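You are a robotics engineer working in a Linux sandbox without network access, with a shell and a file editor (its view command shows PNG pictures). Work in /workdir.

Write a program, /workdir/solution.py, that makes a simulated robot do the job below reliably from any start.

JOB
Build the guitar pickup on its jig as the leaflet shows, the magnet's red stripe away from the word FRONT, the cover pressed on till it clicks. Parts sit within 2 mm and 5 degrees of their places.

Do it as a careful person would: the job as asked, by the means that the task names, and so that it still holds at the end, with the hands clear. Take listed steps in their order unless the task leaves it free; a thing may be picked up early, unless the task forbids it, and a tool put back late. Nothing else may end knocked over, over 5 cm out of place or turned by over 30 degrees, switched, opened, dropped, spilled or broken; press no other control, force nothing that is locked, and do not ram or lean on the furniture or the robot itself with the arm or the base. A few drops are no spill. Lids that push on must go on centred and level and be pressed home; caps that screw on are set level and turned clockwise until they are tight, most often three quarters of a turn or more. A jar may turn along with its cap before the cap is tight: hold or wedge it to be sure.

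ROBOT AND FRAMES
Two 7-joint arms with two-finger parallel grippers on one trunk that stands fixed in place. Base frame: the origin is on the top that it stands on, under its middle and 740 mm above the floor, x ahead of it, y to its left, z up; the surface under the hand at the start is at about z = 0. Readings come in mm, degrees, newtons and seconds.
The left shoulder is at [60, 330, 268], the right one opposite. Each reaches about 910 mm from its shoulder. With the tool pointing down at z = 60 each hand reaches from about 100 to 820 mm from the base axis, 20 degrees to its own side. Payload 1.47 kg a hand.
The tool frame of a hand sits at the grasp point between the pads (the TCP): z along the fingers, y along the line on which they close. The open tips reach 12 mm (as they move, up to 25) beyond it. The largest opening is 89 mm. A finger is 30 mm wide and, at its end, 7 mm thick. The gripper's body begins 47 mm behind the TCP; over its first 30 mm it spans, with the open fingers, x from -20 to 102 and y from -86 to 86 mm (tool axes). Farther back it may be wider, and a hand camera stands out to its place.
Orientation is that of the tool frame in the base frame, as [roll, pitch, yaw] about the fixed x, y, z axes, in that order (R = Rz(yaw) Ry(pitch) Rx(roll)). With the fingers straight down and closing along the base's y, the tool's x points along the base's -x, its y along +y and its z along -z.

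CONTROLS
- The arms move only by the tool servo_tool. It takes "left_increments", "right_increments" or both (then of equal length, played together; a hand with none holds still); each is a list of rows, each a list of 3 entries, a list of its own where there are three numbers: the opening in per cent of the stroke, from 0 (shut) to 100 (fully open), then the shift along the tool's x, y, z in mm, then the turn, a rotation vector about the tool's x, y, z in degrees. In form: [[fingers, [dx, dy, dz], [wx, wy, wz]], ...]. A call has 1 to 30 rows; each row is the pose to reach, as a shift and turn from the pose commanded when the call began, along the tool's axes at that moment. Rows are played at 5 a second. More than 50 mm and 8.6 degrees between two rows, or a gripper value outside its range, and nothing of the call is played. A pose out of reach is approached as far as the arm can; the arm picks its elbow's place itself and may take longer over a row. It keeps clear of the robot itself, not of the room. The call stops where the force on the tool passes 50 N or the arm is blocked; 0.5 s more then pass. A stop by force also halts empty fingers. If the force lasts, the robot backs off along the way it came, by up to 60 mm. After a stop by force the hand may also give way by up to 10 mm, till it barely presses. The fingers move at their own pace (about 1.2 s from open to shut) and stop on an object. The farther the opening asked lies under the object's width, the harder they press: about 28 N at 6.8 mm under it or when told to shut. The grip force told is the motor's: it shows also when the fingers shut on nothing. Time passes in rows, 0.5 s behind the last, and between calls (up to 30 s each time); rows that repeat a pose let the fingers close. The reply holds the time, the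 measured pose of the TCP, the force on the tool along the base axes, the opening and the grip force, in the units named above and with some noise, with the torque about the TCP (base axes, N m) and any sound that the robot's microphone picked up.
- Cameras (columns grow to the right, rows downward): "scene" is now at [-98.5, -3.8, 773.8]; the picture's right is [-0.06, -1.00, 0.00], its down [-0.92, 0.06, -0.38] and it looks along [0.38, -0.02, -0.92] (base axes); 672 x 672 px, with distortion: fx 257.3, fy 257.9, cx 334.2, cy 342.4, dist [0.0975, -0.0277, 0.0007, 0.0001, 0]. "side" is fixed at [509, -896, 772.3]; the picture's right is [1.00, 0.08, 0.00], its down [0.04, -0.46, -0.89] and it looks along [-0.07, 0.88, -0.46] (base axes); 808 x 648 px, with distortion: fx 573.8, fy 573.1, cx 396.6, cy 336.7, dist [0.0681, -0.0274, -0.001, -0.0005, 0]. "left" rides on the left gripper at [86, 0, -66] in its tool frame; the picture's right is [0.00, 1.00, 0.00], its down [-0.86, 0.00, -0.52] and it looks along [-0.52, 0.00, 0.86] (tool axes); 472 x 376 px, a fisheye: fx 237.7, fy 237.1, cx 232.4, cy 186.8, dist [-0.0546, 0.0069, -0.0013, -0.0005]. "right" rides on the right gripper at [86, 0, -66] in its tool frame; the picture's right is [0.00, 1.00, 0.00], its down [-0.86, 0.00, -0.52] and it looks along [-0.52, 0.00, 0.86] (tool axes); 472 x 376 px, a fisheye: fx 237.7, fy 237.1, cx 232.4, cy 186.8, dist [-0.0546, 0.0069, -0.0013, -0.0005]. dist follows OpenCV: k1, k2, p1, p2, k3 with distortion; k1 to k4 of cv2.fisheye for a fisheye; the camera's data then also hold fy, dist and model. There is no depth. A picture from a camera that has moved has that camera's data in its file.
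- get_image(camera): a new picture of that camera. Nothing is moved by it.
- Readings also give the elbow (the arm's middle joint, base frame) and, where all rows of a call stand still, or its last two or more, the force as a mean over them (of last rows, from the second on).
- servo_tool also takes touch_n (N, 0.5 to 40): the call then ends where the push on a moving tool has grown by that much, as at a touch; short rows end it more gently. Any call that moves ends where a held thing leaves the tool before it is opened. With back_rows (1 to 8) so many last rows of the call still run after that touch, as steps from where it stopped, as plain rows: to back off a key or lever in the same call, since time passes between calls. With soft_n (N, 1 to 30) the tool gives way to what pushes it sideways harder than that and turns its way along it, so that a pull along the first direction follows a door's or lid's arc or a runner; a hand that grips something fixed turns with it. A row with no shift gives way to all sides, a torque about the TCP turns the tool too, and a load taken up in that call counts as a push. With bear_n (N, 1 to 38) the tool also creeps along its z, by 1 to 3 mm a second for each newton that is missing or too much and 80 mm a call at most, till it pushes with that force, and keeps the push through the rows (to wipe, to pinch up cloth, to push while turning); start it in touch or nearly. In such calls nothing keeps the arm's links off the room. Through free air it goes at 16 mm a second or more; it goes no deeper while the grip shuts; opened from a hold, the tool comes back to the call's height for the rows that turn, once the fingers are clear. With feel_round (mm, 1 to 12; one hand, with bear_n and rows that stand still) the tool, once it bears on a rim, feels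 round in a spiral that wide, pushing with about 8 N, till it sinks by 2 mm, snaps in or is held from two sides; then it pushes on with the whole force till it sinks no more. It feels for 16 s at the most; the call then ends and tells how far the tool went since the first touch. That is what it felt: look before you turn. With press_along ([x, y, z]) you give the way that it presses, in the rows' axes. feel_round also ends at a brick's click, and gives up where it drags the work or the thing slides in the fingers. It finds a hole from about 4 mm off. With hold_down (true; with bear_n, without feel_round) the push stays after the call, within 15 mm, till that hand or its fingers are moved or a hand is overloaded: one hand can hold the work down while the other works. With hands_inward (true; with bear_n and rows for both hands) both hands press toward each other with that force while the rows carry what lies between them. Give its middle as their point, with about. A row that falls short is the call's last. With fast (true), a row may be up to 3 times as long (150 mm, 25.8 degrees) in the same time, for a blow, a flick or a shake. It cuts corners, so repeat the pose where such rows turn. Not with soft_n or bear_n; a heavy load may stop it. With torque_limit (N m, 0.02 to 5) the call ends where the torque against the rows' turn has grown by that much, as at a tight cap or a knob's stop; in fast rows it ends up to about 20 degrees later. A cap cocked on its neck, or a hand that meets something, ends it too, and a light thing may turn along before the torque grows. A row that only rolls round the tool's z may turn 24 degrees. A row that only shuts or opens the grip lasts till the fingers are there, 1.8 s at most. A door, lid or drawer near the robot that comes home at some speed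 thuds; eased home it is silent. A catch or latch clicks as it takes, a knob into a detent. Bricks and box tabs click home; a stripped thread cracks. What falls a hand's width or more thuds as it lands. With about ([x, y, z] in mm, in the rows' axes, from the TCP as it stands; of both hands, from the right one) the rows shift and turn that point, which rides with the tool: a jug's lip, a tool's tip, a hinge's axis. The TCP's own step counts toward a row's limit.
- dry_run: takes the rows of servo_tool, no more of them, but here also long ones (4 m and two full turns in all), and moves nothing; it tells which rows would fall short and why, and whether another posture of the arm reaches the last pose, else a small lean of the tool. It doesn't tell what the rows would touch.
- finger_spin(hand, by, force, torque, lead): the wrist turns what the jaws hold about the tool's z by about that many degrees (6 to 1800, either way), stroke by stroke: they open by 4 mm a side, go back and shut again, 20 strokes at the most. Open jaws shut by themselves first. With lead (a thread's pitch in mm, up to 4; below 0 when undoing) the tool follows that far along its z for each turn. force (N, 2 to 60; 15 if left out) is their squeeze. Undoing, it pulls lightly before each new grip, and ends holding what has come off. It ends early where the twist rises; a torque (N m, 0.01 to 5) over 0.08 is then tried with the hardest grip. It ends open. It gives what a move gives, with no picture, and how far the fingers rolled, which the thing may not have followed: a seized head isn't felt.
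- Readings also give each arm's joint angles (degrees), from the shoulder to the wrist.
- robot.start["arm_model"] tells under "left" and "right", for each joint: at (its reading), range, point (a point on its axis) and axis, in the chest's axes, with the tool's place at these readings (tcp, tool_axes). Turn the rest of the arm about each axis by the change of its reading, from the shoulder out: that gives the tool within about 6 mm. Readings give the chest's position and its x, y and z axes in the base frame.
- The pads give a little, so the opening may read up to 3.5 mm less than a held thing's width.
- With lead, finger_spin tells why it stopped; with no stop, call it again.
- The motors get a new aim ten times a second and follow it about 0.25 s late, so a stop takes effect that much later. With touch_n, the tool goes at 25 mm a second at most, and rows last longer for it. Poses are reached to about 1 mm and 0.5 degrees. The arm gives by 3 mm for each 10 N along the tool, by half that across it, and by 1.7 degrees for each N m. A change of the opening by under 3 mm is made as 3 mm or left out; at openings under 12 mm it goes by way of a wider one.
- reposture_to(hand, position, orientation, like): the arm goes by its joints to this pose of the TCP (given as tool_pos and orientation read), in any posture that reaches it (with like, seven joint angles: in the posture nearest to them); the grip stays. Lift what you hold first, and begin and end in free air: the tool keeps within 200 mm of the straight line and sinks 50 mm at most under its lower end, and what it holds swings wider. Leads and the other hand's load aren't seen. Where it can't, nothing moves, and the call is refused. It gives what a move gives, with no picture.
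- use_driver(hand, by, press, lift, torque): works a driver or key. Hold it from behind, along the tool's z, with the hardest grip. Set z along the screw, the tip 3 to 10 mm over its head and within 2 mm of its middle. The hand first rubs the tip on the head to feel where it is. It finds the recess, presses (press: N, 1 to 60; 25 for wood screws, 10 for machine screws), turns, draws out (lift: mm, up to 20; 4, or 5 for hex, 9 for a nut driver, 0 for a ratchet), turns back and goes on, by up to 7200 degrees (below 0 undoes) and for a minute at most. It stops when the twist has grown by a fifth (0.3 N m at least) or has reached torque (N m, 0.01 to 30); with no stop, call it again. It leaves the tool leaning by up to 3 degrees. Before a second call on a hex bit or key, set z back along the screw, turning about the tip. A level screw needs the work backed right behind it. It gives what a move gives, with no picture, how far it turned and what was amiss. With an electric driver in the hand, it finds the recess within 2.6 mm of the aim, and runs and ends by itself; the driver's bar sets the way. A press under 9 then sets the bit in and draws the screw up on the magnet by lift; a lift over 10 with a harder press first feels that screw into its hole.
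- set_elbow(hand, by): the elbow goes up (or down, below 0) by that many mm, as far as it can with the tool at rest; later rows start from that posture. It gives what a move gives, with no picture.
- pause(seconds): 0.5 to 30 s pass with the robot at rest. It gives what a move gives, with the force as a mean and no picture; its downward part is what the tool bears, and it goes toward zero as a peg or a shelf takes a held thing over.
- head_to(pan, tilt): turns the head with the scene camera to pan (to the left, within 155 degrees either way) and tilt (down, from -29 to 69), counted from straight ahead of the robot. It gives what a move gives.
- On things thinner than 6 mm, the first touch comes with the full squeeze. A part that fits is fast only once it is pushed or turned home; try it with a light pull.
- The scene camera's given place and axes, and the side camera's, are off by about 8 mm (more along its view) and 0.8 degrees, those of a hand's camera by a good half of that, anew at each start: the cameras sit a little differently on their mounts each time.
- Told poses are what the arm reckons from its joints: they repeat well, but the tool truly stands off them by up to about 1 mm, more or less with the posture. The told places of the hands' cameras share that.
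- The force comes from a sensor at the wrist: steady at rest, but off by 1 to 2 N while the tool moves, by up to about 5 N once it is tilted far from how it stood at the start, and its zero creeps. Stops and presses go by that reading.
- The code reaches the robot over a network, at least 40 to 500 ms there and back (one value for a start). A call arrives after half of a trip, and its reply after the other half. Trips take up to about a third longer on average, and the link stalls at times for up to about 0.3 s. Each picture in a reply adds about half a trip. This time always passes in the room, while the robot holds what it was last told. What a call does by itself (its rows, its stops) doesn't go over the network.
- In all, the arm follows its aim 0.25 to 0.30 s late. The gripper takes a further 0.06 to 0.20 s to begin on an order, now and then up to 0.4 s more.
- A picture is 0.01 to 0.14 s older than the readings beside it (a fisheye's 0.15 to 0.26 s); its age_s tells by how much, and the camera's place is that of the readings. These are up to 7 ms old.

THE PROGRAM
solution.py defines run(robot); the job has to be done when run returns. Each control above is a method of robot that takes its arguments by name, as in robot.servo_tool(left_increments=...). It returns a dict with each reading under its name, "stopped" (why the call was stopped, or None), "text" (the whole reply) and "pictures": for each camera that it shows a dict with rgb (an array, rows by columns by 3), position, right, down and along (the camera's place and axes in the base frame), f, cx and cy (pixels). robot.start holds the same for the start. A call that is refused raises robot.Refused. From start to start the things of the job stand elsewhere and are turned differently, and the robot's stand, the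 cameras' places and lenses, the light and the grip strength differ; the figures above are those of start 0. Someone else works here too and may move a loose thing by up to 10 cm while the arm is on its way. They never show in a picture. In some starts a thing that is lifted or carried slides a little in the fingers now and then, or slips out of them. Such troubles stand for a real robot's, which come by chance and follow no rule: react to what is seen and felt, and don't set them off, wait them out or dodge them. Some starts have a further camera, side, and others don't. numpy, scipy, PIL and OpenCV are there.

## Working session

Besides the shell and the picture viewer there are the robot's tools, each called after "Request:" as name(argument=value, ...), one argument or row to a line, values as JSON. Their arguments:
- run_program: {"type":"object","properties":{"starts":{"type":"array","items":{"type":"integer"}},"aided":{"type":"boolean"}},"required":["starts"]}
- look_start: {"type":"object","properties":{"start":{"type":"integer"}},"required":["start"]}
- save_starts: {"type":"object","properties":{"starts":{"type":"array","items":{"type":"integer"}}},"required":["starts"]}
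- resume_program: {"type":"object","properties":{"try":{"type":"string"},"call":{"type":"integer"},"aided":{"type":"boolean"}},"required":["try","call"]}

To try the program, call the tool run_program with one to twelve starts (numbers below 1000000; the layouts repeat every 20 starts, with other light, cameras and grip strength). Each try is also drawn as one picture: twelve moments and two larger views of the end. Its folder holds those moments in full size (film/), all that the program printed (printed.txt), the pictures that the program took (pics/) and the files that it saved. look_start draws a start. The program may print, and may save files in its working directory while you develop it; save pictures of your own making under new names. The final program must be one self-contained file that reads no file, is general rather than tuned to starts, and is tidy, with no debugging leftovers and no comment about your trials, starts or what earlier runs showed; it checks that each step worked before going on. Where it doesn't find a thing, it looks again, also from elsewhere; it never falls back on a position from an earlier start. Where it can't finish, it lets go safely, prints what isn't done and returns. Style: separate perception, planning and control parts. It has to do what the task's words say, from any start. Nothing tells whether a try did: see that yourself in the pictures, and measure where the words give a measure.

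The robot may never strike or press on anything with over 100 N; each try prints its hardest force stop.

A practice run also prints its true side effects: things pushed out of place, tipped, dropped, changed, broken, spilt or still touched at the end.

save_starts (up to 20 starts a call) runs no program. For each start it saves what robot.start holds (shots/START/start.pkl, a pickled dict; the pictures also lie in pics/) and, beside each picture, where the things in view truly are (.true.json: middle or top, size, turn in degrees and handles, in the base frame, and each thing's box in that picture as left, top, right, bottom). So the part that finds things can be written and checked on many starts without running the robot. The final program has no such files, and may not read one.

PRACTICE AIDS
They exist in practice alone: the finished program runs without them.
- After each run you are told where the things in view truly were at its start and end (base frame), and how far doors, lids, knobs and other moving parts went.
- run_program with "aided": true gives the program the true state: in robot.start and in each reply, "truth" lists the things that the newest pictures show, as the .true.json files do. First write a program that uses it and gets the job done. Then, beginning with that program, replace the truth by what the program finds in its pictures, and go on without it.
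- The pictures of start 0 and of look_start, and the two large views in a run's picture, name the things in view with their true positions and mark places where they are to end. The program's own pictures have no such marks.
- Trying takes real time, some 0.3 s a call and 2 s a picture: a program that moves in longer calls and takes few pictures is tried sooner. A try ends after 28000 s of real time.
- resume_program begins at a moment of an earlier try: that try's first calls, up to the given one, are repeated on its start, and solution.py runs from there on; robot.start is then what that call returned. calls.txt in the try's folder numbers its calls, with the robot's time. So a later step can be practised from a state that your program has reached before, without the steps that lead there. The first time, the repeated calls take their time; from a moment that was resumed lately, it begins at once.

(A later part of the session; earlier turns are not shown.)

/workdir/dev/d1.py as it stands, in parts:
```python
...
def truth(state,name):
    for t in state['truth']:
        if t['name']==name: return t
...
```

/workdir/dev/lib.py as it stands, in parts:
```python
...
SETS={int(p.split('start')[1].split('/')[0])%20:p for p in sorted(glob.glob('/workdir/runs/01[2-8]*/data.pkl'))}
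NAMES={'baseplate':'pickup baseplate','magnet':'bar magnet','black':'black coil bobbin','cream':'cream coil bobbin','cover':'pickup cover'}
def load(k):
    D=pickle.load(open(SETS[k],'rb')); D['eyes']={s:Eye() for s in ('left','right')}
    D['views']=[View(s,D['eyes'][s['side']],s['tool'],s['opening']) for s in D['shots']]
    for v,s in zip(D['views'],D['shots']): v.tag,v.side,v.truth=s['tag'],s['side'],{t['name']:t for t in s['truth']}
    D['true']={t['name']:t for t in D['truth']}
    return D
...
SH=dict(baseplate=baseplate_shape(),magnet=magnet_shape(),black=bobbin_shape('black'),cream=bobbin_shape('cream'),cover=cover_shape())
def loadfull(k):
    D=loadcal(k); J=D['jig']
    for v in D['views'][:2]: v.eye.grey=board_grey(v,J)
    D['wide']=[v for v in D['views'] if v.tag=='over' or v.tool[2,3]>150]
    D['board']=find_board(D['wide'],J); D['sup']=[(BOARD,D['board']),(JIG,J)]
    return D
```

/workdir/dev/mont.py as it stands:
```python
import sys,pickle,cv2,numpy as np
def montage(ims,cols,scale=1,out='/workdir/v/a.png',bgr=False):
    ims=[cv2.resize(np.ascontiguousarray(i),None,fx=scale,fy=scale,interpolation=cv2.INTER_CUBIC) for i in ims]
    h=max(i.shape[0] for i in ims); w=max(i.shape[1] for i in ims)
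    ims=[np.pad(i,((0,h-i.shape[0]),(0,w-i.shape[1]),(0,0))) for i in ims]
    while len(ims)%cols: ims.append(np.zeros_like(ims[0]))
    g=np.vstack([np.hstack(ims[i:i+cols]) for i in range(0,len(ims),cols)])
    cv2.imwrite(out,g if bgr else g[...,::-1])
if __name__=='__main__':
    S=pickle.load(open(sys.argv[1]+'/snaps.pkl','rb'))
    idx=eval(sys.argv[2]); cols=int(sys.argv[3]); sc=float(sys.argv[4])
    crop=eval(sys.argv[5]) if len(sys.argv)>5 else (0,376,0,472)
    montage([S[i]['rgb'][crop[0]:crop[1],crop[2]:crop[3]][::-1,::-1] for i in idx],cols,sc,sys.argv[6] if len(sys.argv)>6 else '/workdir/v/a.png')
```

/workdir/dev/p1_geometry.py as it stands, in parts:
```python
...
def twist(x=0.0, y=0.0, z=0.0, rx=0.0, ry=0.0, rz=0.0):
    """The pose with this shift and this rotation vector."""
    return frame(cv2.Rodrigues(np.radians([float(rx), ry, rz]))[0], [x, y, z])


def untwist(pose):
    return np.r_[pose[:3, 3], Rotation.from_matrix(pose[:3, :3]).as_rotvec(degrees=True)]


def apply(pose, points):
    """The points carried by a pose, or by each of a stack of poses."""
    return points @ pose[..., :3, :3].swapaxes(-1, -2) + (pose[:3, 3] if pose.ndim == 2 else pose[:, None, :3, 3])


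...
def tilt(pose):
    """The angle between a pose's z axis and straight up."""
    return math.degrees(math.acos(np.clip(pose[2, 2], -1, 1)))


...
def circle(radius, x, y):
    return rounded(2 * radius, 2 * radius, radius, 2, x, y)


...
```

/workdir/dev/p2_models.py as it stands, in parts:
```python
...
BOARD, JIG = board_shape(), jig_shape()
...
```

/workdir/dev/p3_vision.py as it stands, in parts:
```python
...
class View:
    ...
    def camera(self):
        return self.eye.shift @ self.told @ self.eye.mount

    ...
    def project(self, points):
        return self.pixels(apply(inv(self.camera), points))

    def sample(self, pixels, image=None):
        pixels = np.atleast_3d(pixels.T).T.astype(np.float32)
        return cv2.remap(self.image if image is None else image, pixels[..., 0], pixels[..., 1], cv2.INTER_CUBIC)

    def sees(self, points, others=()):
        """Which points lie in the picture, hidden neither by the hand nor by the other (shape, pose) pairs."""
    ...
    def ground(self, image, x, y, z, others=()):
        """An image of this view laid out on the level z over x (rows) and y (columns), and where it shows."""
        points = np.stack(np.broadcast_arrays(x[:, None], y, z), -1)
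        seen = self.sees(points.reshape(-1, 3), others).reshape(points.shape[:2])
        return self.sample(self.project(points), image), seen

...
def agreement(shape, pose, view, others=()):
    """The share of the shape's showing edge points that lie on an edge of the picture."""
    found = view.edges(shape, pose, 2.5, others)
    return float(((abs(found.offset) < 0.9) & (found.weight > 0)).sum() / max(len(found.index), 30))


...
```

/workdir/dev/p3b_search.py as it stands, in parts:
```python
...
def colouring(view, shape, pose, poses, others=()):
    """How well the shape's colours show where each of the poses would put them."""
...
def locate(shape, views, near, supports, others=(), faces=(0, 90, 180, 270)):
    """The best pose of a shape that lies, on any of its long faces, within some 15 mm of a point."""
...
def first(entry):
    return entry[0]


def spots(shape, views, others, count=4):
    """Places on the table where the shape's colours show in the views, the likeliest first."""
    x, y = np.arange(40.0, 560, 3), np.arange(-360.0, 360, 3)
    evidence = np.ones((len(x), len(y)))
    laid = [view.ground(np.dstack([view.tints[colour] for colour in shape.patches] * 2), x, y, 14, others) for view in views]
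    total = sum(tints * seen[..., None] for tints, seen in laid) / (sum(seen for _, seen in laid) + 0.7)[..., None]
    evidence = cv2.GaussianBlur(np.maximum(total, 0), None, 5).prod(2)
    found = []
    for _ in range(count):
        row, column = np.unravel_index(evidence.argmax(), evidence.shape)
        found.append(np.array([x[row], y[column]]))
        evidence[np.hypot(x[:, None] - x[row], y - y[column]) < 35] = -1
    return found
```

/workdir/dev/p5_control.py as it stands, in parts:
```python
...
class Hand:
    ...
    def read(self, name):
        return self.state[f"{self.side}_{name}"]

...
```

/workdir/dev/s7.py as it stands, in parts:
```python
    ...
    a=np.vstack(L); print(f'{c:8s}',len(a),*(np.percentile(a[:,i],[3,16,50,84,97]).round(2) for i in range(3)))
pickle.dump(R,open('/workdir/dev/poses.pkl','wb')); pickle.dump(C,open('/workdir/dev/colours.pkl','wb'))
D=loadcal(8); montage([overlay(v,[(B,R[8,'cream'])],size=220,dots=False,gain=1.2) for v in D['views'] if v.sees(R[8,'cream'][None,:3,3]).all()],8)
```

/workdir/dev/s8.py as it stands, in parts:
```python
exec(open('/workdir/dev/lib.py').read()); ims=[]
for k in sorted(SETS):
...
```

View /workdir/v/a.png

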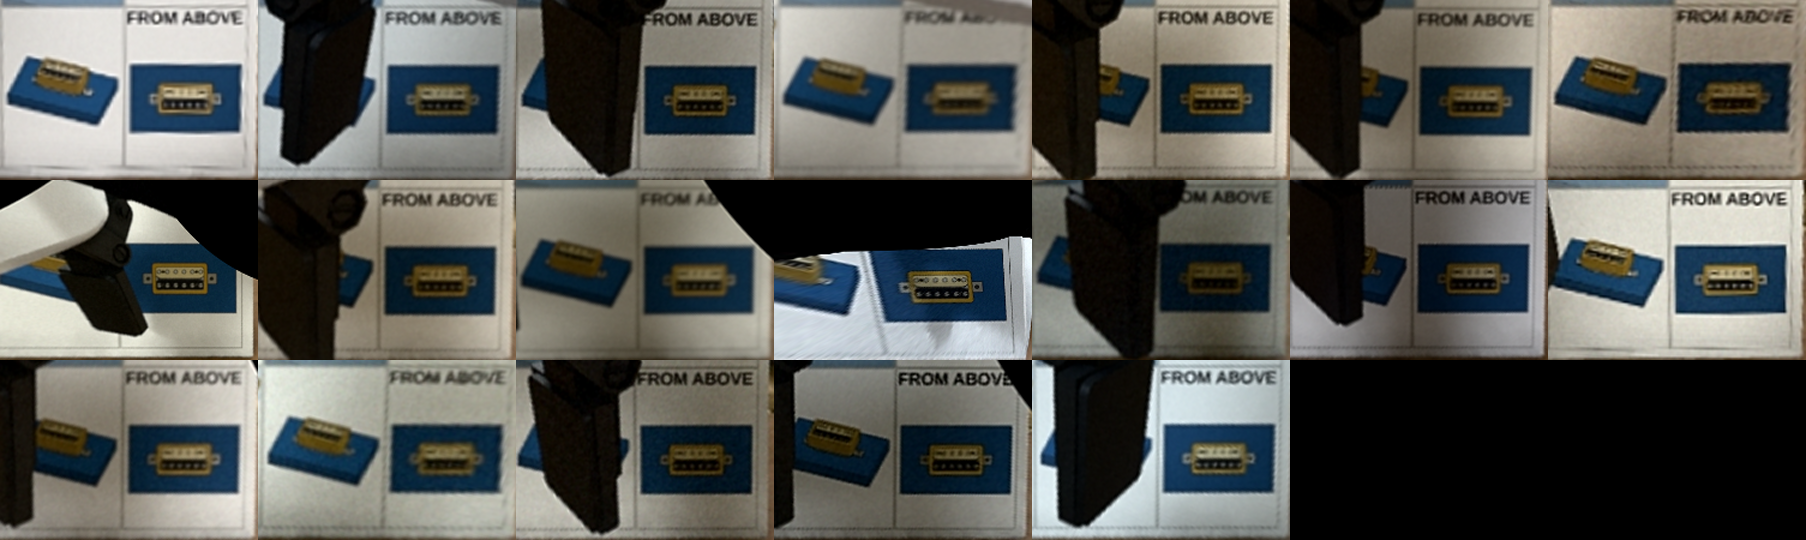

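```bash
cd /workdir; cat > dev/s9.py <<'E'
exec(open('/workdir/dev/lib.py').read())
R=pickle.load(open('/workdir/dev/poses.pkl','rb'))
def err(n,P,Q):
    m=twist(*SH[n].middle); c=[untwist(inv(Q@m)@P@m@twist(rz=a)) for a in ((0,) if n=='magnet' else (0,180))]
    return min(c,key=lambda e:norm(e[3:]))
def qual(n,P,vs,oth=()): return np.array([[agreement(SH[n],P,v,oth),colouring(v,SH[n],P,P[None],oth)[0]] for v in vs])
for k in eval(sys.argv[1]):
    if k not in SETS: continue
    D=loadfull(k); oth=[(JIG,D['jig'])]; t0=time.time()
    for n in ('magnet','cover','cream','baseplate','black'):
        N=NAMES[n]; t=D['true'][N]
        sp=spots(SH[n],D['wide'],oth); d=[norm(s-t['centre'][:2]) for s in sp]; i=int(np.argmin(d))
        res=[]
        for s in sp[:2]:
            p=np.r_[s,14]; vs=sorted(D['wide'],key=lambda v:norm(v.camera[:3,3]-p)/(0.05+v.sees(p+np.array([[0,0,0],[20,0,0],[-20,0,0],[0,20,0],[0,-20,0]])).mean()))[:3]
            res.append(locate(SH[n],vs,s,D['sup'],oth))
        e=err(n,res[0][1],R[k,n])
        vs=[v for v in D['views'] if v.tag==N]; tt=vs[-1].truth[N]
        if norm(np.subtract(vs[0].truth.get(N,t)['centre'],tt['centre']))>3: vs=vs[1:]
        m,P=locate(SH[n],vs,np.array(tt['centre'])+[4,-4,0],D['sup'],oth); e2=err(n,P,R[k,n])
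        print(f'{k:2d} {n:9s} spot{i} {d[i]:4.0f} wide {res[0][0]:.2f} ({res[1][0]:.2f}) e {norm(e[:3]):4.1f} {norm(e[3:]):3.0f} | close {m:.2f} e {norm(e2[:3]):.1f} {norm(e2[3:]):3.0f} tilt {tilt(P):.0f}/{tt["tilt"]} q',qual(n,P,vs).mean(0))
        oth.append((SH[n],res[0][1]))
E
export OMP_NUM_THREADS=1 OPENBLAS_NUM_THREADS=1; time (python3 dev/s9.py "range(10)" > v/o1.txt 2>&1 & python3 dev/s9.py "range(10,20)" > v/o2.txt 2>&1; wait); cat v/o1.txt v/o2.txt | sort -k2,2 -s
```

```text
 0 baseplate spot2   96 wide -0.05 (-0.06) e 141.6 114 | close 0.72 e 0.0   0 tilt 7/7 q [0.89 0.6 ]
 1 baseplate spot2  121 wide -0.00 (-0.09) e 169.3 164 | close 0.43 e 0.0   0 tilt 7/7 q [0.86 0.14]
 2 baseplate spot3   89 wide -0.04 (-0.05) e 93.8  62 | close 0.42 e 1.0   1 tilt 1/0 q [0.57 0.26]
 3 baseplate spot3  477 wide 0.02 (0.01) e 532.4 173 | close 0.73 e 0.0   0 tilt 7/7 q [0.88 0.64]
 4 baseplate spot2  119 wide 0.03 (0.03) e 202.6 176 | close 0.74 e 0.0   0 tilt 1/0 q [0.92 0.54]
 5 baseplate spot3  147 wide 0.07 (-0.05) e 549.2 128 | close 0.74 e 0.0   0 tilt 0/0 q [0.89 0.58]
 6 baseplate spot1  232 wide -0.05 (-0.02) e 603.2 170 | close 0.73 e 0.0   0 tilt 0/0 q [0.91 0.64]
 7 baseplate spot1  137 wide -0.02 (-0.05) e 362.7 177 | close 0.80 e 0.0   0 tilt 0/0 q [0.89 0.63]
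 8 baseplate spot3  444 wide -0.03 (-0.03) e 479.1 174 | close 0.58 e 0.2   0 tilt 7/7 q [0.86 0.45]
 9 baseplate spot0  165 wide -0.02 (-0.03) e 179.5 156 | close 0.66 e 0.0   0 tilt 9/9 q [0.92 0.5 ]
10 baseplate spot2  477 wide -0.03 (-0.02) e 513.4 171 | close 0.73 e 0.0   0 tilt 7/7 q [0.89 0.61]
11 baseplate spot2  104 wide 0.01 (0.01) e 168.4 174 | close 0.66 e 0.0   0 tilt 7/7 q [0.91 0.52]
13 baseplate spot3   36 wide -0.05 (-0.06) e 125.8 104 | close 0.67 e 0.0   0 tilt 8/7 q [0.88 0.5 ]
14 baseplate spot2   50 wide -0.01 (-0.01) e 66.3 175 | close 0.58 e 0.3   0 tilt 7/7 q [0.88 0.4 ]
15 baseplate spot3   28 wide 0.06 (-0.04) e 518.2  79 | close 0.74 e 0.0   0 tilt 7/7 q [0.91 0.59]
16 baseplate spot2  141 wide 0.08 (0.06) e 642.9 106 | close 0.39 e 0.0   0 tilt 3/3 q [0.88 0.11]
17 baseplate spot2  458 wide -0.04 (-0.04) e 490.6 170 | close 0.68 e 0.0   0 tilt 0/0 q [0.81 0.54]
18 baseplate spot3  283 wide 0.03 (-0.05) e 316.6 175 | close 0.70 e 0.0   0 tilt 0/0 q [0.86 0.54]
19 baseplate spot0   74 wide 0.01 (-0.00) e 99.3 165 | close 0.81 e 0.2   0 tilt 0/0 q [0.88 0.62]
 0 black     spot0    5 wide 0.58 (0.18) e  0.7   5 | close 0.57 e 0.1   3 tilt 1/0 q [0.83 0.41]
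 1 black     spot0    5 wide 0.67 (0.27) e  0.7   1 | close 0.56 e 0.1   1 tilt 1/0 q [0.89 0.46]
 2 black     spot0    5 wide 0.45 (0.16) e  1.4   1 | close 0.58 e 1.0   0 tilt 0/0 q [0.62 0.56]
 3 black     spot0    3 wide 0.63 (0.63) e  0.6   1 | close 0.79 e 0.0   0 tilt 1/0 q [0.87 0.62]
 4 black     spot0   11 wide 0.60 (0.57) e  1.0   1 | close 0.59 e 0.0   0 tilt 0/0 q [0.87 0.46]
 5 black     spot0    3 wide 0.52 (0.29) e  1.2   2 | close 0.63 e 0.6   0 tilt 0/0 q [0.8  0.57]
 6 black     spot0   18 wide 0.34 (0.25) e  0.2   0 | close 0.56 e 0.1   0 tilt 1/0 q [0.8  0.38]
 7 black     spot0    6 wide 0.67 (0.67) e  0.4   1 | close 0.67 e 0.0   0 tilt 1/0 q [0.84 0.57]
 8 black     spot0   10 wide 0.39 (0.09) e  0.7   0 | close 0.45 e 0.2   1 tilt 0/0 q [0.83 0.2 ]
 9 black     spot0    5 wide 0.39 (0.26) e 94.0   3 | close 0.71 e 0.1   0 tilt 1/0 q [0.96 0.6 ]
10 black     spot0   14 wide 0.44 (0.15) e  1.7   5 | close 0.62 e 0.2   0 tilt 1/0 q [0.83 0.44]
11 black     spot0    4 wide 0.60 (0.27) e  0.8   6 | close 0.49 e 0.0   0 tilt 5/0 q [0.83 0.34]
13 black     spot0   15 wide 0.63 (0.23) e  1.3   1 | close 0.58 e 0.0   0 tilt 1/0 q [0.86 0.47]
14 black     spot0    6 wide 0.42 (0.10) e  0.7   5 | close 0.51 e 0.9   0 tilt 5/0 q [0.68 0.41]
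15 black     spot0   11 wide 0.46 (0.46) e  0.3   1 | close 0.67 e 0.2   4 tilt 3/0 q [0.83 0.59]
16 black     spot0    6 wide 0.42 (0.42) e  1.2   5 | close 0.54 e 0.1   0 tilt 0/0 q [0.89 0.46]
17 black     spot0    5 wide 0.46 (0.10) e  2.4 175 | close 0.74 e 0.3   1 tilt 13/14 q [0.92 0.73]
18 black     spot0    6 wide 0.54 (0.18) e  0.6   1 | close 0.67 e 0.0   0 tilt 0/0 q [0.89 0.47]
19 black     spot0    6 wide 0.65 (0.65) e  1.4   4 | close 0.51 e 0.8   0 tilt 1/0 q [0.62 0.41]
 0 cover     spot0   22 wide 0.84 (0.84) e  0.8   1 | close 0.82 e 0.0   0 tilt 0/0 q [0.97 0.3 ]
 1 cover     spot0   20 wide 0.88 (0.88) e  1.2   1 | close 1.00 e 0.3   0 tilt 1/0 q [0.8  0.56]
 2 cover     spot0   21 wide 0.82 (0.82) e  0.8   1 | close 0.95 e 0.0   0 tilt 0/0 q [0.95 0.51]
 3 cover     spot1   18 wide 0.19 (0.81) e 344.7  37 | close 0.94 e 0.0   0 tilt 0/0 q [0.9  0.48]
 4 cover     spot0   21 wide 0.85 (0.82) e  1.2   1 | close 0.97 e 0.1   0 tilt 0/0 q [0.95 0.49]
 5 cover     spot1   17 wide 0.76 (0.75) e  1.0   1 | close 0.75 e 0.3   0 tilt 0/0 q [0.9  0.24]
 6 cover     spot0   14 wide 0.87 (0.87) e  0.3   0 | close 0.95 e 0.0   0 tilt 0/0 q [0.97 0.56]
 7 cover     spot0   21 wide 0.83 (0.81) e  0.4   0 | close 0.99 e 0.0   0 tilt 0/0 q [0.95 0.52]
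 8 cover     spot1   19 wide 0.80 (0.77) e  1.2   1 | close 0.97 e 0.0   0 tilt 0/0 q [0.91 0.51]
 9 cover     spot0   12 wide 0.85 (0.18) e  1.0   1 | close 0.89 e 0.0   0 tilt 0/0 q [0.96 0.44]
10 cover     spot0   22 wide 0.80 (0.80) e  0.5   0 | close 0.86 e 0.0   0 tilt 0/0 q [0.91 0.38]
11 cover     spot0   21 wide 0.88 (0.84) e  0.4   1 | close 0.95 e 0.3   1 tilt 1/0 q [0.89 0.47]
13 cover     spot0   18 wide 0.83 (0.83) e  1.0   1 | close 0.79 e 0.0   0 tilt 0/0 q [0.94 0.29]
14 cover     spot0   22 wide 0.96 (0.96) e  0.1   0 | close 0.95 e 0.0   0 tilt 0/0 q [0.93 0.54]
15 cover     spot0    9 wide 0.80 (0.84) e  0.6   3 | close 0.85 e 0.0   0 tilt 1/0 q [0.91 0.4 ]
16 cover     spot0    6 wide 0.78 (0.78) e  0.6   1 | close 0.87 e 0.0   0 tilt 0/0 q [0.91 0.33]
17 cover     spot0   19 wide 0.84 (0.85) e  0.6   1 | close 0.93 e 0.0   0 tilt 0/0 q [0.92 0.46]
18 cover     spot2   18 wide 0.23 (0.80) e 280.0  47 | close 0.90 e 0.0   0 tilt 0/0 q [0.96 0.33]
19 cover     spot0   18 wide 0.81 (0.80) e  0.4   1 | close 0.97 e 0.0   0 tilt 0/0 q [0.82 0.54]
 0 cream     spot0    5 wide 0.67 (0.66) e  1.3   1 | close 0.70 e 0.4   1 tilt 15/19 q [0.67 0.57]
 1 cream     spot0   12 wide 0.70 (0.10) e  0.6   6 | close 0.79 e 0.0   0 tilt 1/0 q [0.88 0.8 ]
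 2 cream     spot0   15 wide 0.71 (0.71) e  1.0   2 | close 0.71 e 0.2   0 tilt 2/0 q [0.9  0.62]
 3 cream     spot0    1 wide 0.55 (-0.03) e  1.0 177 | close 0.71 e 0.0   0 tilt 24/25 q [0.89 0.63]
 4 cream     spot0   16 wide 0.64 (0.32) e  1.9   2 | close 0.64 e 0.0   0 tilt 1/0 q [0.94 0.49]
 5 cream     spot0   13 wide 0.60 (0.07) e  0.6 176 | close 0.75 e 0.0   0 tilt 0/0 q [0.9  0.79]
 6 cream     spot0    4 wide 0.64 (0.64) e  1.1  12 | close 0.71 e 0.6   0 tilt 15/13 q [0.83 0.69]
 7 cream     spot0    6 wide 0.60 (0.23) e  0.7   6 | close 0.69 e 0.0   0 tilt 1/0 q [0.91 0.63]
 8 cream     spot1    5 wide 0.11 (0.40) e 335.0  48 | close 0.55 e 0.0   0 tilt 91/90 q [0.89 0.24]
 9 cream     spot0   10 wide 0.50 (0.22) e  3.4  25 | close 0.70 e 0.0   0 tilt 1/0 q [0.89 0.72]
10 cream     spot0    2 wide 0.75 (0.68) e  1.0   1 | close 0.82 e 0.2   0 tilt 25/26 q [0.94 0.75]
11 cream     spot0    3 wide 0.74 (0.74) e  1.6 175 | close 0.76 e 0.0   0 tilt 1/0 q [0.95 0.54]
13 cream     spot0   10 wide 0.70 (0.70) e  0.7 179 | close 0.73 e 0.0   0 tilt 13/14 q [0.87 0.7 ]
14 cream     spot0   33 wide 0.72 (0.26) e  0.7 177 | close 0.74 e 0.2   0 tilt 2/0 q [0.85 0.66]
15 cream     spot0   11 wide 0.64 (0.29) e  1.1   8 | close 0.74 e 0.1   0 tilt 1/0 q [0.86 0.72]
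16 cream     spot0    9 wide 0.69 (0.69) e  0.6   1 | close 0.76 e 0.0   0 tilt 0/0 q [0.93 0.7 ]
17 cream     spot1   20 wide 0.23 (0.56) e 301.6 148 | close 0.59 e 0.5 175 tilt 177/0 q [0.96 0.51]
18 cream     spot0    4 wide 0.75 (0.75) e  1.5   3 | close 0.74 e 0.0   0 tilt 1/0 q [0.89 0.66]
19 cream     spot3  293 wide 0.11 (0.19) e 400.9 134 | close 0.64 e 0.0   0 tilt 0/0 q [0.86 0.57]
 0 magnet    spot0    3 wide 1.22 (0.99) e  0.8   4 | close 1.27 e 0.0   1 tilt 5/0 q [0.99 0.46]
 1 magnet    spot0    4 wide 1.18 (1.17) e  1.0   1 | close 1.32 e 0.0   0 tilt 1/0 q [0.97 0.61]
 2 magnet    spot0    3 wide 1.21 (1.18) e  1.1   1 | close 1.32 e 0.0   1 tilt 1/0 q [1.   0.62]
 3 magnet    spot0    7 wide 1.13 (1.14) e  0.7   7 | close 1.38 e 0.0   0 tilt 1/0 q [0.99 0.62]
 4 magnet    spot0    4 wide 1.15 (1.15) e  0.7   1 | close 1.36 e 0.2   2 tilt 3/0 q [0.96 0.63]
 5 magnet    spot0    1 wide 1.08 (1.08) e  1.1   1 | close 1.34 e 0.3   5 tilt 5/0 q [0.97 0.65]
 6 magnet    spot0    3 wide 1.18 (1.03) e  2.7   2 | close 1.33 e 0.3   5 tilt 2/0 q [0.89 0.53]
 7 magnet    spot0    5 wide 1.09 (1.09) e  0.4   3 | close 1.38 e 0.0   1 tilt 4/0 q [0.92 0.65]
 8 magnet    spot0    5 wide 1.03 (1.04) e  0.9   9 | close 1.34 e 0.1   1 tilt 3/0 q [0.98 0.64]
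 9 magnet    spot0    3 wide 1.22 (1.23) e  0.5   3 | close 1.41 e 0.0   1 tilt 1/0 q [0.99 0.72]
10 magnet    spot0    6 wide 1.15 (1.15) e  0.7   2 | close 1.35 e 0.2   4 tilt 4/0 q [0.95 0.64]
11 magnet    spot0    4 wide 1.09 (1.09) e  0.3   2 | close 1.32 e 0.1   1 tilt 2/0 q [0.91 0.59]
13 magnet    spot0    3 wide 1.10 (1.09) e  1.3   4 | close 1.26 e 0.0   1 tilt 5/0 q [0.99 0.44]
14 magnet    spot0    4 wide 1.26 (1.26) e  0.6   7 | close 1.32 e 0.0   1 tilt 4/0 q [0.98 0.48]
15 magnet    spot0    2 wide 1.10 (1.00) e  1.0   4 | close 1.36 e 0.3   6 tilt 2/0 q [0.95 0.67]
16 magnet    spot0    3 wide 1.24 (1.18) e  0.8   1 | close 1.42 e 0.1   2 tilt 2/0 q [0.87 0.68]
17 magnet    spot0    3 wide 1.06 (1.06) e  1.4   1 | close 1.34 e 0.0   1 tilt 0/0 q [0.96 0.6 ]
18 magnet    spot0    1 wide 1.11 (1.12) e  0.2   7 | close 1.31 e 0.0   0 tilt 1/0 q [0.99 0.44]
19 magnet    spot0    4 wide 1.12 (1.13) e  1.3   4 | close 1.24 e 0.1   1 tilt 5/0 q [0.92 0.65]
real	7m40.626s
user	14m30.401s
sys	0m1.217s
```

```bash
cd /workdir; python3 - <<'E'
s=open('/workdir/dev/p3b_search.py').read()
i=s.index('def spots')
s=s[:i]+'''def spots(shape, views, others, count=4):
    """Places on the table where something stands out in the shape's colours, the likeliest first."""
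    x, y = np.arange(40.0, 560, 3), np.arange(-360.0, 360, 3)
    total, cover = 0.0, 0.7
    for view in views:
        image, seen = view.ground(view.image, x, y, 14, others)
        backdrop = cv2.medianBlur(np.clip(image, 0, 255).astype(np.uint8), 25).astype(float)
        odd = np.clip(norm(image - backdrop, axis=2) / (0.15 * norm(backdrop, axis=2) + 8) - 1, 0, 1)
        tints = np.dstack([view.ground(view.tints[colour], x, y, 14)[0] for colour in shape.patches])
        total, cover = total + np.maximum(tints, 0) * (odd * seen)[..., None], cover + seen
    evidence = np.atleast_3d(cv2.GaussianBlur(total / cover[..., None], None, 6)).prod(2)
    found = []
    for _ in range(count):
        row, column = np.unravel_index(evidence.argmax(), evidence.shape)
        found.append(np.array([x[row], y[column]]))
        evidence[np.hypot(x[:, None] - x[row], y - y[column]) < 35] = -1
    return found
'''
open('/workdir/dev/p3b_search.py','w').write(s)
E
cat > dev/s10.py <<'E'
exec(open('/workdir/dev/lib.py').read())
R=pickle.load(open('/workdir/dev/poses.pkl','rb'))
def poles(v,P,z):
    ring=circle(1.3,0,0); disc=np.vstack([ring,ring*0.4])
    pts=np.array([[[9.6*(p-2.5)+a,b,z] for a,b in disc] for p in range(1,5)])
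    ref=np.array([[[9.6*(p-2.5)+a,b,z] for a,b in ((0,4.3),(0,-4.3),(3.3,3),(-3.3,3),(3.3,-3),(-3.3,-3))] for p in range(1,5)])
    f=lambda q:v.sample(v.project(apply(P,q.reshape(-1,3))),v.tones)[0].reshape(*q.shape[:2],3)
    d=f(pts)-np.median(f(ref),1,keepdims=True)
    return np.sqrt((d**2).sum(2).mean())
for k in sorted(SETS):
    D=loadfull(k); oth=[(JIG,D['jig'])]; msg=f'{k:2d}'
    for n in ('magnet','cover','cream','baseplate','black'):
        t=D['true'][NAMES[n]]; sp=spots(SH[n],D['wide'],oth); d=[norm(s-t['centre'][:2]) for s in sp]; i=int(np.argmax(np.array(d)<25)) if min(d)<25 else int(np.argmin(d))
        msg+=f' {n} {i}:{d[i]:3.0f}'
        if (k,n)!=(9,'black'): oth.append((SH[n],R[k,n]))
    for n in ('cream','black'): msg+=' | '+str(np.array([poles(v,R[k,n],10.9) for v in D['views'] if v.tag==NAMES[n]]))
    print(msg)
    if k==8: print([round(poles(v,R[k,'cream'],0),2) for v in D['views'] if apply(inv(R[k,'cream']),v.camera[:3,3])[2]<-60])
E
time python3 dev/s10.py
```

```text
 0 magnet 0:  1 cover 0: 19 cream 0:  1 baseplate 0: 13 black 0:  8 | [0.61 0.26] | [0.53 1.24]
 1 magnet 0:  4 cover 0: 17 cream 0:  7 baseplate 0:  6 black 0:  3 | [0.28 0.54] | [0.48 1.92]
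 2 magnet 0:  3 cover 0: 17 cream 0:  5 baseplate 0: 18 black 0: 16 | [0.33 0.57] | [1.84 1.63]
 3 magnet 0: 11 cover 0: 14 cream 0:  1 baseplate 0: 14 black 0:  2 | [0.52 0.27] | [1.37 0.91]
 4 magnet 0:  4 cover 0: 18 cream 0:  6 baseplate 0: 16 black 0: 17 | [0.28 0.49] | [0.48 1.77]
 5 magnet 0:  1 cover 0: 17 cream 0: 15 baseplate 0: 21 black 0: 13 | [0.26 0.41] | [0.42 1.81]
 6 magnet 0:  0 cover 0: 10 cream 0:  6 baseplate 0: 19 black 0: 16 | [0.3  0.45] | [1.56 1.12]
 7 magnet 0:  2 cover 0: 18 cream 0:  1 baseplate 1: 21 black 0:  5 | [0.27 0.49] | [0.5  1.61]
 8 magnet 0:  2 cover 0: 18 cream 0:  5 baseplate 0: 18 black 0: 13 | [0.17 0.07] | [1.13 1.63]
[np.float32(0.19), np.float32(0.81)]
 9 magnet 0:  3 cover 0:  3 cream 0: 11 baseplate 0: 18 black 0:  8 | [0.26 0.27] | [0.13 1.44]
10 magnet 0:  4 cover 0: 22 cream 0:  2 baseplate 0: 16 black 0: 13 | [0.71 0.31] | [0.53 1.75]
11 magnet 0:  2 cover 0: 18 cream 0:  6 baseplate 0: 16 black 0: 13 | [0.72 0.35] | [1.81 1.19]
13 magnet 0:  3 cover 0: 22 cream 0:  7 baseplate 0: 14 black 0:  0 | [0.52 0.33] | [1.85 1.19]
14 magnet 0:  4 cover 0: 19 cream 0: 14 baseplate 0: 18 black 0:  9 | [0.55 0.4 ] | [0.98 1.19]
15 magnet 0:  2 cover 0:  5 cream 0:  4 baseplate 0: 19 black 0: 17 | [0.31 0.46] | [0.6 1.5]
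16 magnet 0:  3 cover 0:  6 cream 0: 11 baseplate 0: 16 black 0:  9 | [0.32 0.56] | [0.48 1.7 ]
17 magnet 0:  0 cover 0: 16 cream 0: 12 baseplate 0: 19 black 0:  5 | [0.31 0.39] | [1.15 1.67]
18 magnet 0:  1 cover 0: 16 cream 0:  9 baseplate 0: 18 black 0:  4 | [0.32 0.4 ] | [1.01 1.97]
19 magnet 0:  3 cover 0: 18 cream 0:  2 baseplate 0: 15 black 0:  9 | [0.37 0.71] | [1.91 0.85]
real	2m1.688s
user	3m55.935s
sys	0m0.834s
```

```bash
cd /workdir; cat dev/t4.py | cut -c1-260; grep -v "^$" runs/011_start19/printed.txt | cut -c1-200 | head -50
```

```text
from lib import *
from scipy.optimize import least_squares
for s in range(0,20):
    st=pickle.load(open(f'/workdir/shots/{s}/start.pkl','rb'))
    print(s,st['left_tool_pos'],st['left_orientation'],st['right_tool_pos'],st['right_orientation'],st['chest position'],st['head pan, tilt'],list(st['pictures']))
m=st['arm_model']['left']; print(m)
black [442.1   -9.43  -0.1    0.     0.   146.71] [0.95, 0.81, 0.76, 0.85] free [442.05  -9.57  -0.22   1.34  -0.02 146.71]
 touched False
 grip 50 57.7 27.1 [-0.3, 0.5, 3.2]
held0 [ -0.64  -2.85  30.1  179.9    0.1   89.79]
 lifted 57.7 [0.4, 0.3, 0.8]
held1 [ -0.12  -2.79  30.07 179.75  -0.67  89.41] 0.6656050955414012 free [ -0.2   -2.82  30.22 179.63  -1.23  89.51]
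   lower [  0.05  -0.23 -14.03  -0.06  -0.07   0.31] [0.1 0.  0.2] 57.7 
   lower [  0.13  -0.24 -12.63  -0.05  -0.07  -0.19] [ 0.2 -0.2 -0.2] 57.7 
   lower [  0.22   0.05 -10.83  -0.05  -0.07  -0.19] [ 0.  -0.3 -0.3] 57.7 
   lower [ 0.1   0.24 -8.93 -0.05 -0.07 -0.19] [ 0.2  0.1 -0.5] 57.7 
   lower [ 0.18  0.04 -7.73 -0.06 -0.07  0.31] [ 0.   0.4 -0.2] 57.7 
   lower [ 0.16 -0.17 -6.53 -0.06 -0.07  0.31] [ 0.3  0.3 -0.2] 57.7 
   lower [-0.06 -0.07 -4.23 -0.05  0.43 -0.19] [-0.3  0.3 -0.3] 57.7 
   lower [-0.07  0.12 -3.33 -0.05 -0.07 -0.19] [-0.2  0.2 -0.2] 57.7 
   lower [-0.28 -0.28 -2.54  0.14 -0.07  0.21] [-1.2  0.6  2.9] 57.7 
   lower [-0.49 -0.48 -2.34 -0.05 -0.07 -0.29] [-1.7  1.7  6.6] 57.7 
seat err [-0.48 -0.55  0.33 -0.07 -0.05  0.29]
 grip 65 64.7 0.1 [-0.1, -0.1, 0.5]
black on jig [287.35 -10.51  41.1   -0.     0.    89.23] [0.75, 0.68, 0.78, 0.73] free [287.46 -10.51  41.17  -0.63   0.21  89.31]
black in plate [  0.14  -7.85  14.2   -0.     0.   179.63]
cream [ 201.45   -9.83    8.9    -0.      0.   -122.69] [0.75, 0.92, 0.79, 0.86] free [ 201.42   -9.81    9.12   -0.2    -0.01 -122.71]
 touched False
 grip 50 57.7 27.7 [0.3, 0.1, 0.7]
held0 [  0.04   5.43  24.1  180.    -0.    89.99]
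 lifted 57.7 [0.1, 0.1, 0.4]
held1 [  -0.15    5.33   24.08 -179.7     0.23   89.22] 0.8754098360655738 free [   0.24    5.13   23.73 -178.81    0.76   88.14]
   lower [  0.32  -0.05 -13.73  -0.1    0.13  -0.18] [-0.1  0.3 -0.5] 57.7 
   lower [  0.32  -0.04 -12.43   0.5   -0.27  -0.18] [ 0.1  0.  -0.2] 57.7 
   lower [ -0.28  -0.42 -10.72  -0.1    0.13   0.22] [0.3 0.  0.6] 57.7 
   lower [-0.36  0.29 -9.42 -0.   -0.37 -0.28] [0.  0.1 0.2] 57.7 
   lower [ 0.75  0.28 -6.93 -0.1   0.13  0.32] [-0.3  0.   0.3] 57.7 
   lower [-0.05  0.1  -6.22 -0.1   0.23  0.22] [1.  0.1 0.1] 57.7 
   lower [-0.05 -0.39 -3.92 -0.1  -0.37 -0.28] [ 0.4 -0.5  0.3] 57.7 
   lower [-0.24  0.12 -2.72  0.2   0.23  0.21] [ 0.3 -0.1  2.2] 57.7 
   lower [ 0.07  0.12 -2.42 -0.1  -0.27 -0.08] [-0.9  0.8  5.5] 57.7 
seat err [ 0.18 -0.04  0.45 -0.27 -0.1   0.08]
 grip 65 64.7 0.0 [0.4, 0.0, 0.4]
cream on jig [302.95  -9.77  41.11   0.     0.   -90.64] [0.85, 0.74, 0.79, 0.8] free [302.89  -9.78  41.64  -0.34   0.12 -90.76]
cream in plate [-0.7   7.74 14.21  0.    0.   -0.24]
cover [ 293.27 -150.21    8.9     0.      0.    -89.98] [0.82, 0.93, 0.86, 0.8] free [ 293.36 -150.21    9.03    0.47   -0.04  -89.94]
 touched False
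 grip 28 35.5 27.6 [0.3, 0.6, 0.8]
held0 [ -0.11  -0.07  32.   180.    -0.1    0.28]
 lifted 35.5 [0.2, 0.7, 0.0]
held1 [  0.42  -0.36  32.   179.99  -0.45   0.14] 0.8628318584070797 free [  0.07  -0.4   31.41 179.95  -0.12   0.16]
   lower [  0.25   0.44 -22.5   -0.09   0.05  -0.06] [-0.4 -0.1 -0.2] 35.5 
   lower [  0.53  -0.76 -21.3   -0.09   0.05  -0.06] [-0.3  0.2 -0.3] 35.5 
   lower [ -0.57   0.34 -20.11  -0.09   0.05  -0.06] [-0.3 -0.1 -0.2] 35.5 
   lower [  0.51   0.44 -17.7   -0.09   0.05  -0.06] [ 0.  -0.1 -0.3] 35.5 
   lower [ -0.41  -0.56 -16.6    0.51  -0.35   0.04] [0.  0.1 0. ] 35.5 
```

```bash
cd /workdir; tail -95 runs/011_start19/solution.py | cut -c1-240; grep -v "^$" runs/011_start19/printed.txt | cut -c1-160 | tail -n +51 | tail -32
```

```text
    def grip(self,w):
        self.asked=w; p=self.pose; self.play([p]*6)
        print(' grip',w,self.read('gripper_width'),self.read('gripper_force'),self.read('force'))
    def creep(self, goal, step=1.5, touch=None, gain=0.6, log=True):
        for _ in range(30):
            a=self.pose; d=untwist(inv(a)@goal); left=d[2]
            if left<0.7: return None
            d*=gain; d[2]=left/max(1,round(left/step-0.2))
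            s=self.play([a@twist(*d)],**({'touch_n':touch} if touch else {}))
            if log: print('   creep',untwist(inv(goal)@self.pose),self.read('force'),self.read('gripper_width'),(s or '')[:70])
            if s: return s
    def lower(self, goal, limit=3, step=1.5, log=False):
        rest=np.array(self.read('force'))
        for _ in range(40):
            a=self.pose; d=untwist(inv(a)@goal); left=d[2]
            if left<0.7: return False
            d*=0.6; d[2]=left/max(1,round(left/step-0.2))
            s=self.play([a@twist(*d)]); f=np.array(self.read('force'))-rest
            if log: print('   lower',untwist(inv(goal)@self.pose),f,self.read('gripper_width'),(s or '')[:70])
            if f[2]>limit or s: return True
    def look(self,tag=''):
        o=self.robot.get_image(camera=self.side); p=o['pictures'][self.side]
        SH.append(dict(p,tag=tag,side=self.side,tool=self.pose,opening=self.read('gripper_width'),mount=self.mount,truth=o.get('truth')))
        pickle.dump(SH,open('snaps.pkl','wb'))
        return View(p,self.pose,self.read('gripper_width'),self.mount)
def truth(state,name):
    for t in state['truth']:
        if t['name']==name: return t
def calib(hand,J):
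    s=1 if hand.side=='right' else -1
    x,y=J[:2,3]
    hand.asked=20; hand.travel(pointing_down(x,y,70,180))
    st=hand.line(pointing_down(x,y,52,180),step=1.5,touch_n=3)
    z=hand.pose[2,3]-tip_reach(20); print('pad z',z, hand.read('force'),st)
    hand.asked=89; J=J.copy(); J[2,3]=z-JIG_PAD
    V=[]
    for yaw,back,side,h in [(180,15,0,85),(140,0,70,150),(90,20,0,85),(90,-40,0,170),(45,0,-50,130),(0,15,0,85)]:
        hand.travel(pointing_down(x,y,h,yaw*s)@twist(back,side),85); V.append(hand.look('cal'))
    J,hand.mount=calibrate(jig_shape(),J,V)
    print(hand.side,'jig',show(J),'mount',show(hand.mount),[round(agreement(jig_shape(),J,v),2) for v in V])
    hand.jig=J
def ring(hand,shape,P,tag,others=(),h=55,spread=(3,3,0.01,.01,.01,3),n=6,far=False):
    V=[]; hand.asked=89
    az=hand.az(P); turns=np.linspace(-140,140,n)
    if wrap(heading(hand.pose)-hand.az(hand.pose))>0: turns=turns[::-1]
    for k,t in enumerate(turns):
        hand.travel(pointing_down(P[0,3],P[1,3],P[2,3]+h,az+t)@twist(-30 if far and k%2 else 10),P[2,3]+h if k else 105); V.append(hand.look(tag))
    F=refine(shape,P,V,[3,3,2,2,2,3],(6,5,4,3,2,2,1.5),others)
    P=refine(shape,P,V,spread,(6,5,4,3,2,2,1.5),others)
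    print(tag,show(P),[round(agreement(shape,P,v,others),2) for v in V],'free',show(F))
    return P
def touch(hand,x,y,z,yaw,tag,op=0):
    hand.asked=op; hand.travel(pointing_down(x,y,z+tip_reach(op)+8,yaw)); hand.grip(op)
    hand.line(pointing_down(x,y,z+tip_reach(op)-4,yaw),step=1,touch_n=3)
    print('touch',tag,hand.pose[2,3]-tip_reach(op),hand.read('force'))
    hand.line(twist(z=15)@hand.pose)
def pick(hand,name,shape,G,width,P,gap=8):
    goal=P@G; hand.asked=width+gap
    hand.travel(twist(z=25)@goal); hand.line(twist(z=5)@goal); print(' touched',hand.lower(goal))
    hand.look(name+' open')
    hand.grip(width-8)
    held=inv(hand.pose)@P; print('held0',show(inv(held))); hand.look(name+' gripped')
    hand.line(twist(z=15)@hand.pose,step=5); print(' lifted',hand.read('gripper_width'),hand.read('force'))
    return held
def over(hand,name,shape,held,seat,lift):
    hand.travel(twist(z=lift+8)@seat@inv(held))
    v=hand.look(name+' held')
    H=refine(shape,hand.pose@held,[v],[2,2,.02,1,1,3]); held=inv(hand.pose)@H
    print('held1',show(inv(held)),agreement(shape,H,v),'free',show(inv(inv(hand.pose)@refine(shape,H,[v],[5,5,5,5,5,5]))))
    return held
def release(hand,width):
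    hand.grip(width+7); hand.line(twist(z=30)@hand.pose,step=6)
def run(robot):
    L=Hand(robot,'left'); L.mount=twist(-0.74,-2.67,-4.8,-0.7,-0.3,0); L.jig=twist(295.38,-9.93,8.9,rz=-89.94)
    plate,mag,bob,cov=baseplate_shape(),magnet_shape(),bobbin_shape(),cover_shape()
    B=twist(295.2,-10.42,26.9,rz=-90.4); on=[(plate,B)]
    for name,P,side,sh in (('black',twist(442,-10,-0.1,rz=147),-1,-3),('cream',twist(201,-10,8.9,rz=-123),1,5)):
        P=ring(L,bob,P,name,n=4,h=60)
        held=pick(L,name,bob,pointing_down(0,sh,(7 if side<0 else 2)+tip_reach(57),90),58,P,8)
        seat=B@twist(0,side*PIN_Y,SPACER_TOP,rz=180*(side<0))
        held=over(L,name,bob,held,seat,9); goal=seat@inv(held)
        L.line(twist(z=13)@goal); L.lower(twist(z=-2)@goal,3,log=True); print('seat err',untwist(inv(seat)@L.pose@held)); L.look(name+' seated')
        release(L,58)
        M=ring(L,bob,seat,name+' on jig',on,n=4); print(name,'in plate',show(inv(B)@M)); on.append((bob,M))
    P=ring(L,cov,twist(293,-150,8.9,rz=-90),'cover',n=4)
    held=pick(L,'cover',cov,pointing_down(0,0,7+tip_reach(35),0),36,P)
    seat=B@twist(z=7)
    held=over(L,'cover',cov,held,seat,19); goal=seat@inv(held)
    L.line(twist(z=22)@goal); L.lower(twist(z=-2)@goal,4,log=True); print('seat err',untwist(inv(seat)@L.pose@held)); L.look('cover seated')
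    for n in (8,12,16,20,25,30):
        s=L.play([L.pose]*5,bear_n=n); print('bear',n,untwist(inv(seat)@L.pose@held),L.read('force'),s,[k for k in L.state if not k.startswith(('left','right'))])
    L.look('pressed')
    release(L,36)
    M=ring(L,cov,seat,'cover on jig',on,n=6,spread=(2,2,2,2,2,3)); print('cover in plate',show(inv(B)@M))
    touch(L,*B[:2,3],53,-90,'cover top',28)
   lower [ -0.52   0.24 -14.81  -0.09   0.05  -0.06] [-0.1  0.1 -0.4] 35.5 
   lower [  0.77   0.33 -13.6   -0.09   0.05  -0.06] [-0.5  0.1 -0.2] 35.5 
   lower [ -0.34  -0.86 -12.5   -0.09   0.05  -0.06] [-0.4  0.1 -0.2] 35.5 
   lower [ -0.25   0.34 -10.4   -0.09   0.05  -0.06] [-0.2  0.3 -0.2] 35.5 
   lower [-0.26  0.14 -9.1  -0.09  0.05 -0.06] [-0.1 -0.2 -0.1] 35.5 
   lower [ 0.12 -0.06 -6.9  -0.09  0.05 -0.06] [-0.4 -0.3 -0.5] 35.5 
   lower [ 0.11  0.04 -6.    0.51 -0.35  0.04] [-0.3  0.4 -0.2] 35.5 
   lower [ 0.3  -0.27 -4.1  -0.09  0.05 -0.06] [-0.7  0.6  0. ] 35.5 
   lower [ 0.3  -0.37 -4.   -0.09 -0.05 -0.06] [-0.9  0.5  2.1] 35.5 
   lower [ 0.4  -0.17 -3.8   0.11 -0.15  0.14] [-0.6  1.3  6.6] 35.5 
seat err [ 0.28  0.23  1.8   0.11  0.15 -0.14]
bear 8 [ 0.38  0.38  1.7   0.01  0.15 -0.44] [-2.0, 1.5, 9.3] None ['stopped', 'text', 't', 'chest position', 'chest axes', 'head pan, tilt', 'truth', 'pictures
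bear 12 [ 0.58  0.54  1.8   0.11  0.15 -0.44] [-1.0, 3.7, 11.9] None ['stopped', 'text', 't', 'chest position', 'chest axes', 'head pan, tilt', 'truth', 'pictur
bear 16 [ 0.64  0.64  1.7   0.11  0.05 -0.44] [-2.1, 3.8, 15.6] None ['stopped', 'text', 't', 'chest position', 'chest axes', 'head pan, tilt', 'truth', 'pictur
bear 20 [ 0.94  0.74  1.5   0.11  0.05 -0.44] [-3.1, 5.3, 19.5] None ['stopped', 'text', 't', 'chest position', 'chest axes', 'head pan, tilt', 'truth', 'pictur
EXTRA ['heard: snap'] ['stopped', 'text', 't', 'chest position', 'chest axes', 'head pan, tilt', 'heard', 'truth', 'pictures']
bear 25 [ 0.59  0.84  0.3   0.11 -0.05 -0.44] [-4.8, 9.6, 25.4] None ['stopped', 'text', 't', 'chest position', 'chest axes', 'head pan, tilt', 'heard', 'truth'
bear 30 [ 2.    0.94 -3.9   0.11 -0.25 -0.44] [-5.4, 7.6, 25.3] None ['stopped', 'text', 't', 'chest position', 'chest axes', 'head pan, tilt', 'truth', 'pictur
 grip 43 42.5 0.0 [-0.2, 0.3, 0.2]
cover on jig [295.84 -10.96  34.88  -0.72  -0.06 -90.65] [0.94, 0.87, 0.89, 0.78, 0.98, 0.89] free [295.83 -10.96  34.88  -0.73  -0.05 -90.66]
cover in plate [ 0.54  0.64  7.98 -0.72 -0.06 -0.25]
 grip 28 28.1 0.1 [0.3, 0.5, 0.4]
touch cover top 53.65407441273712 [0.5, 0.5, 1.0]
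```

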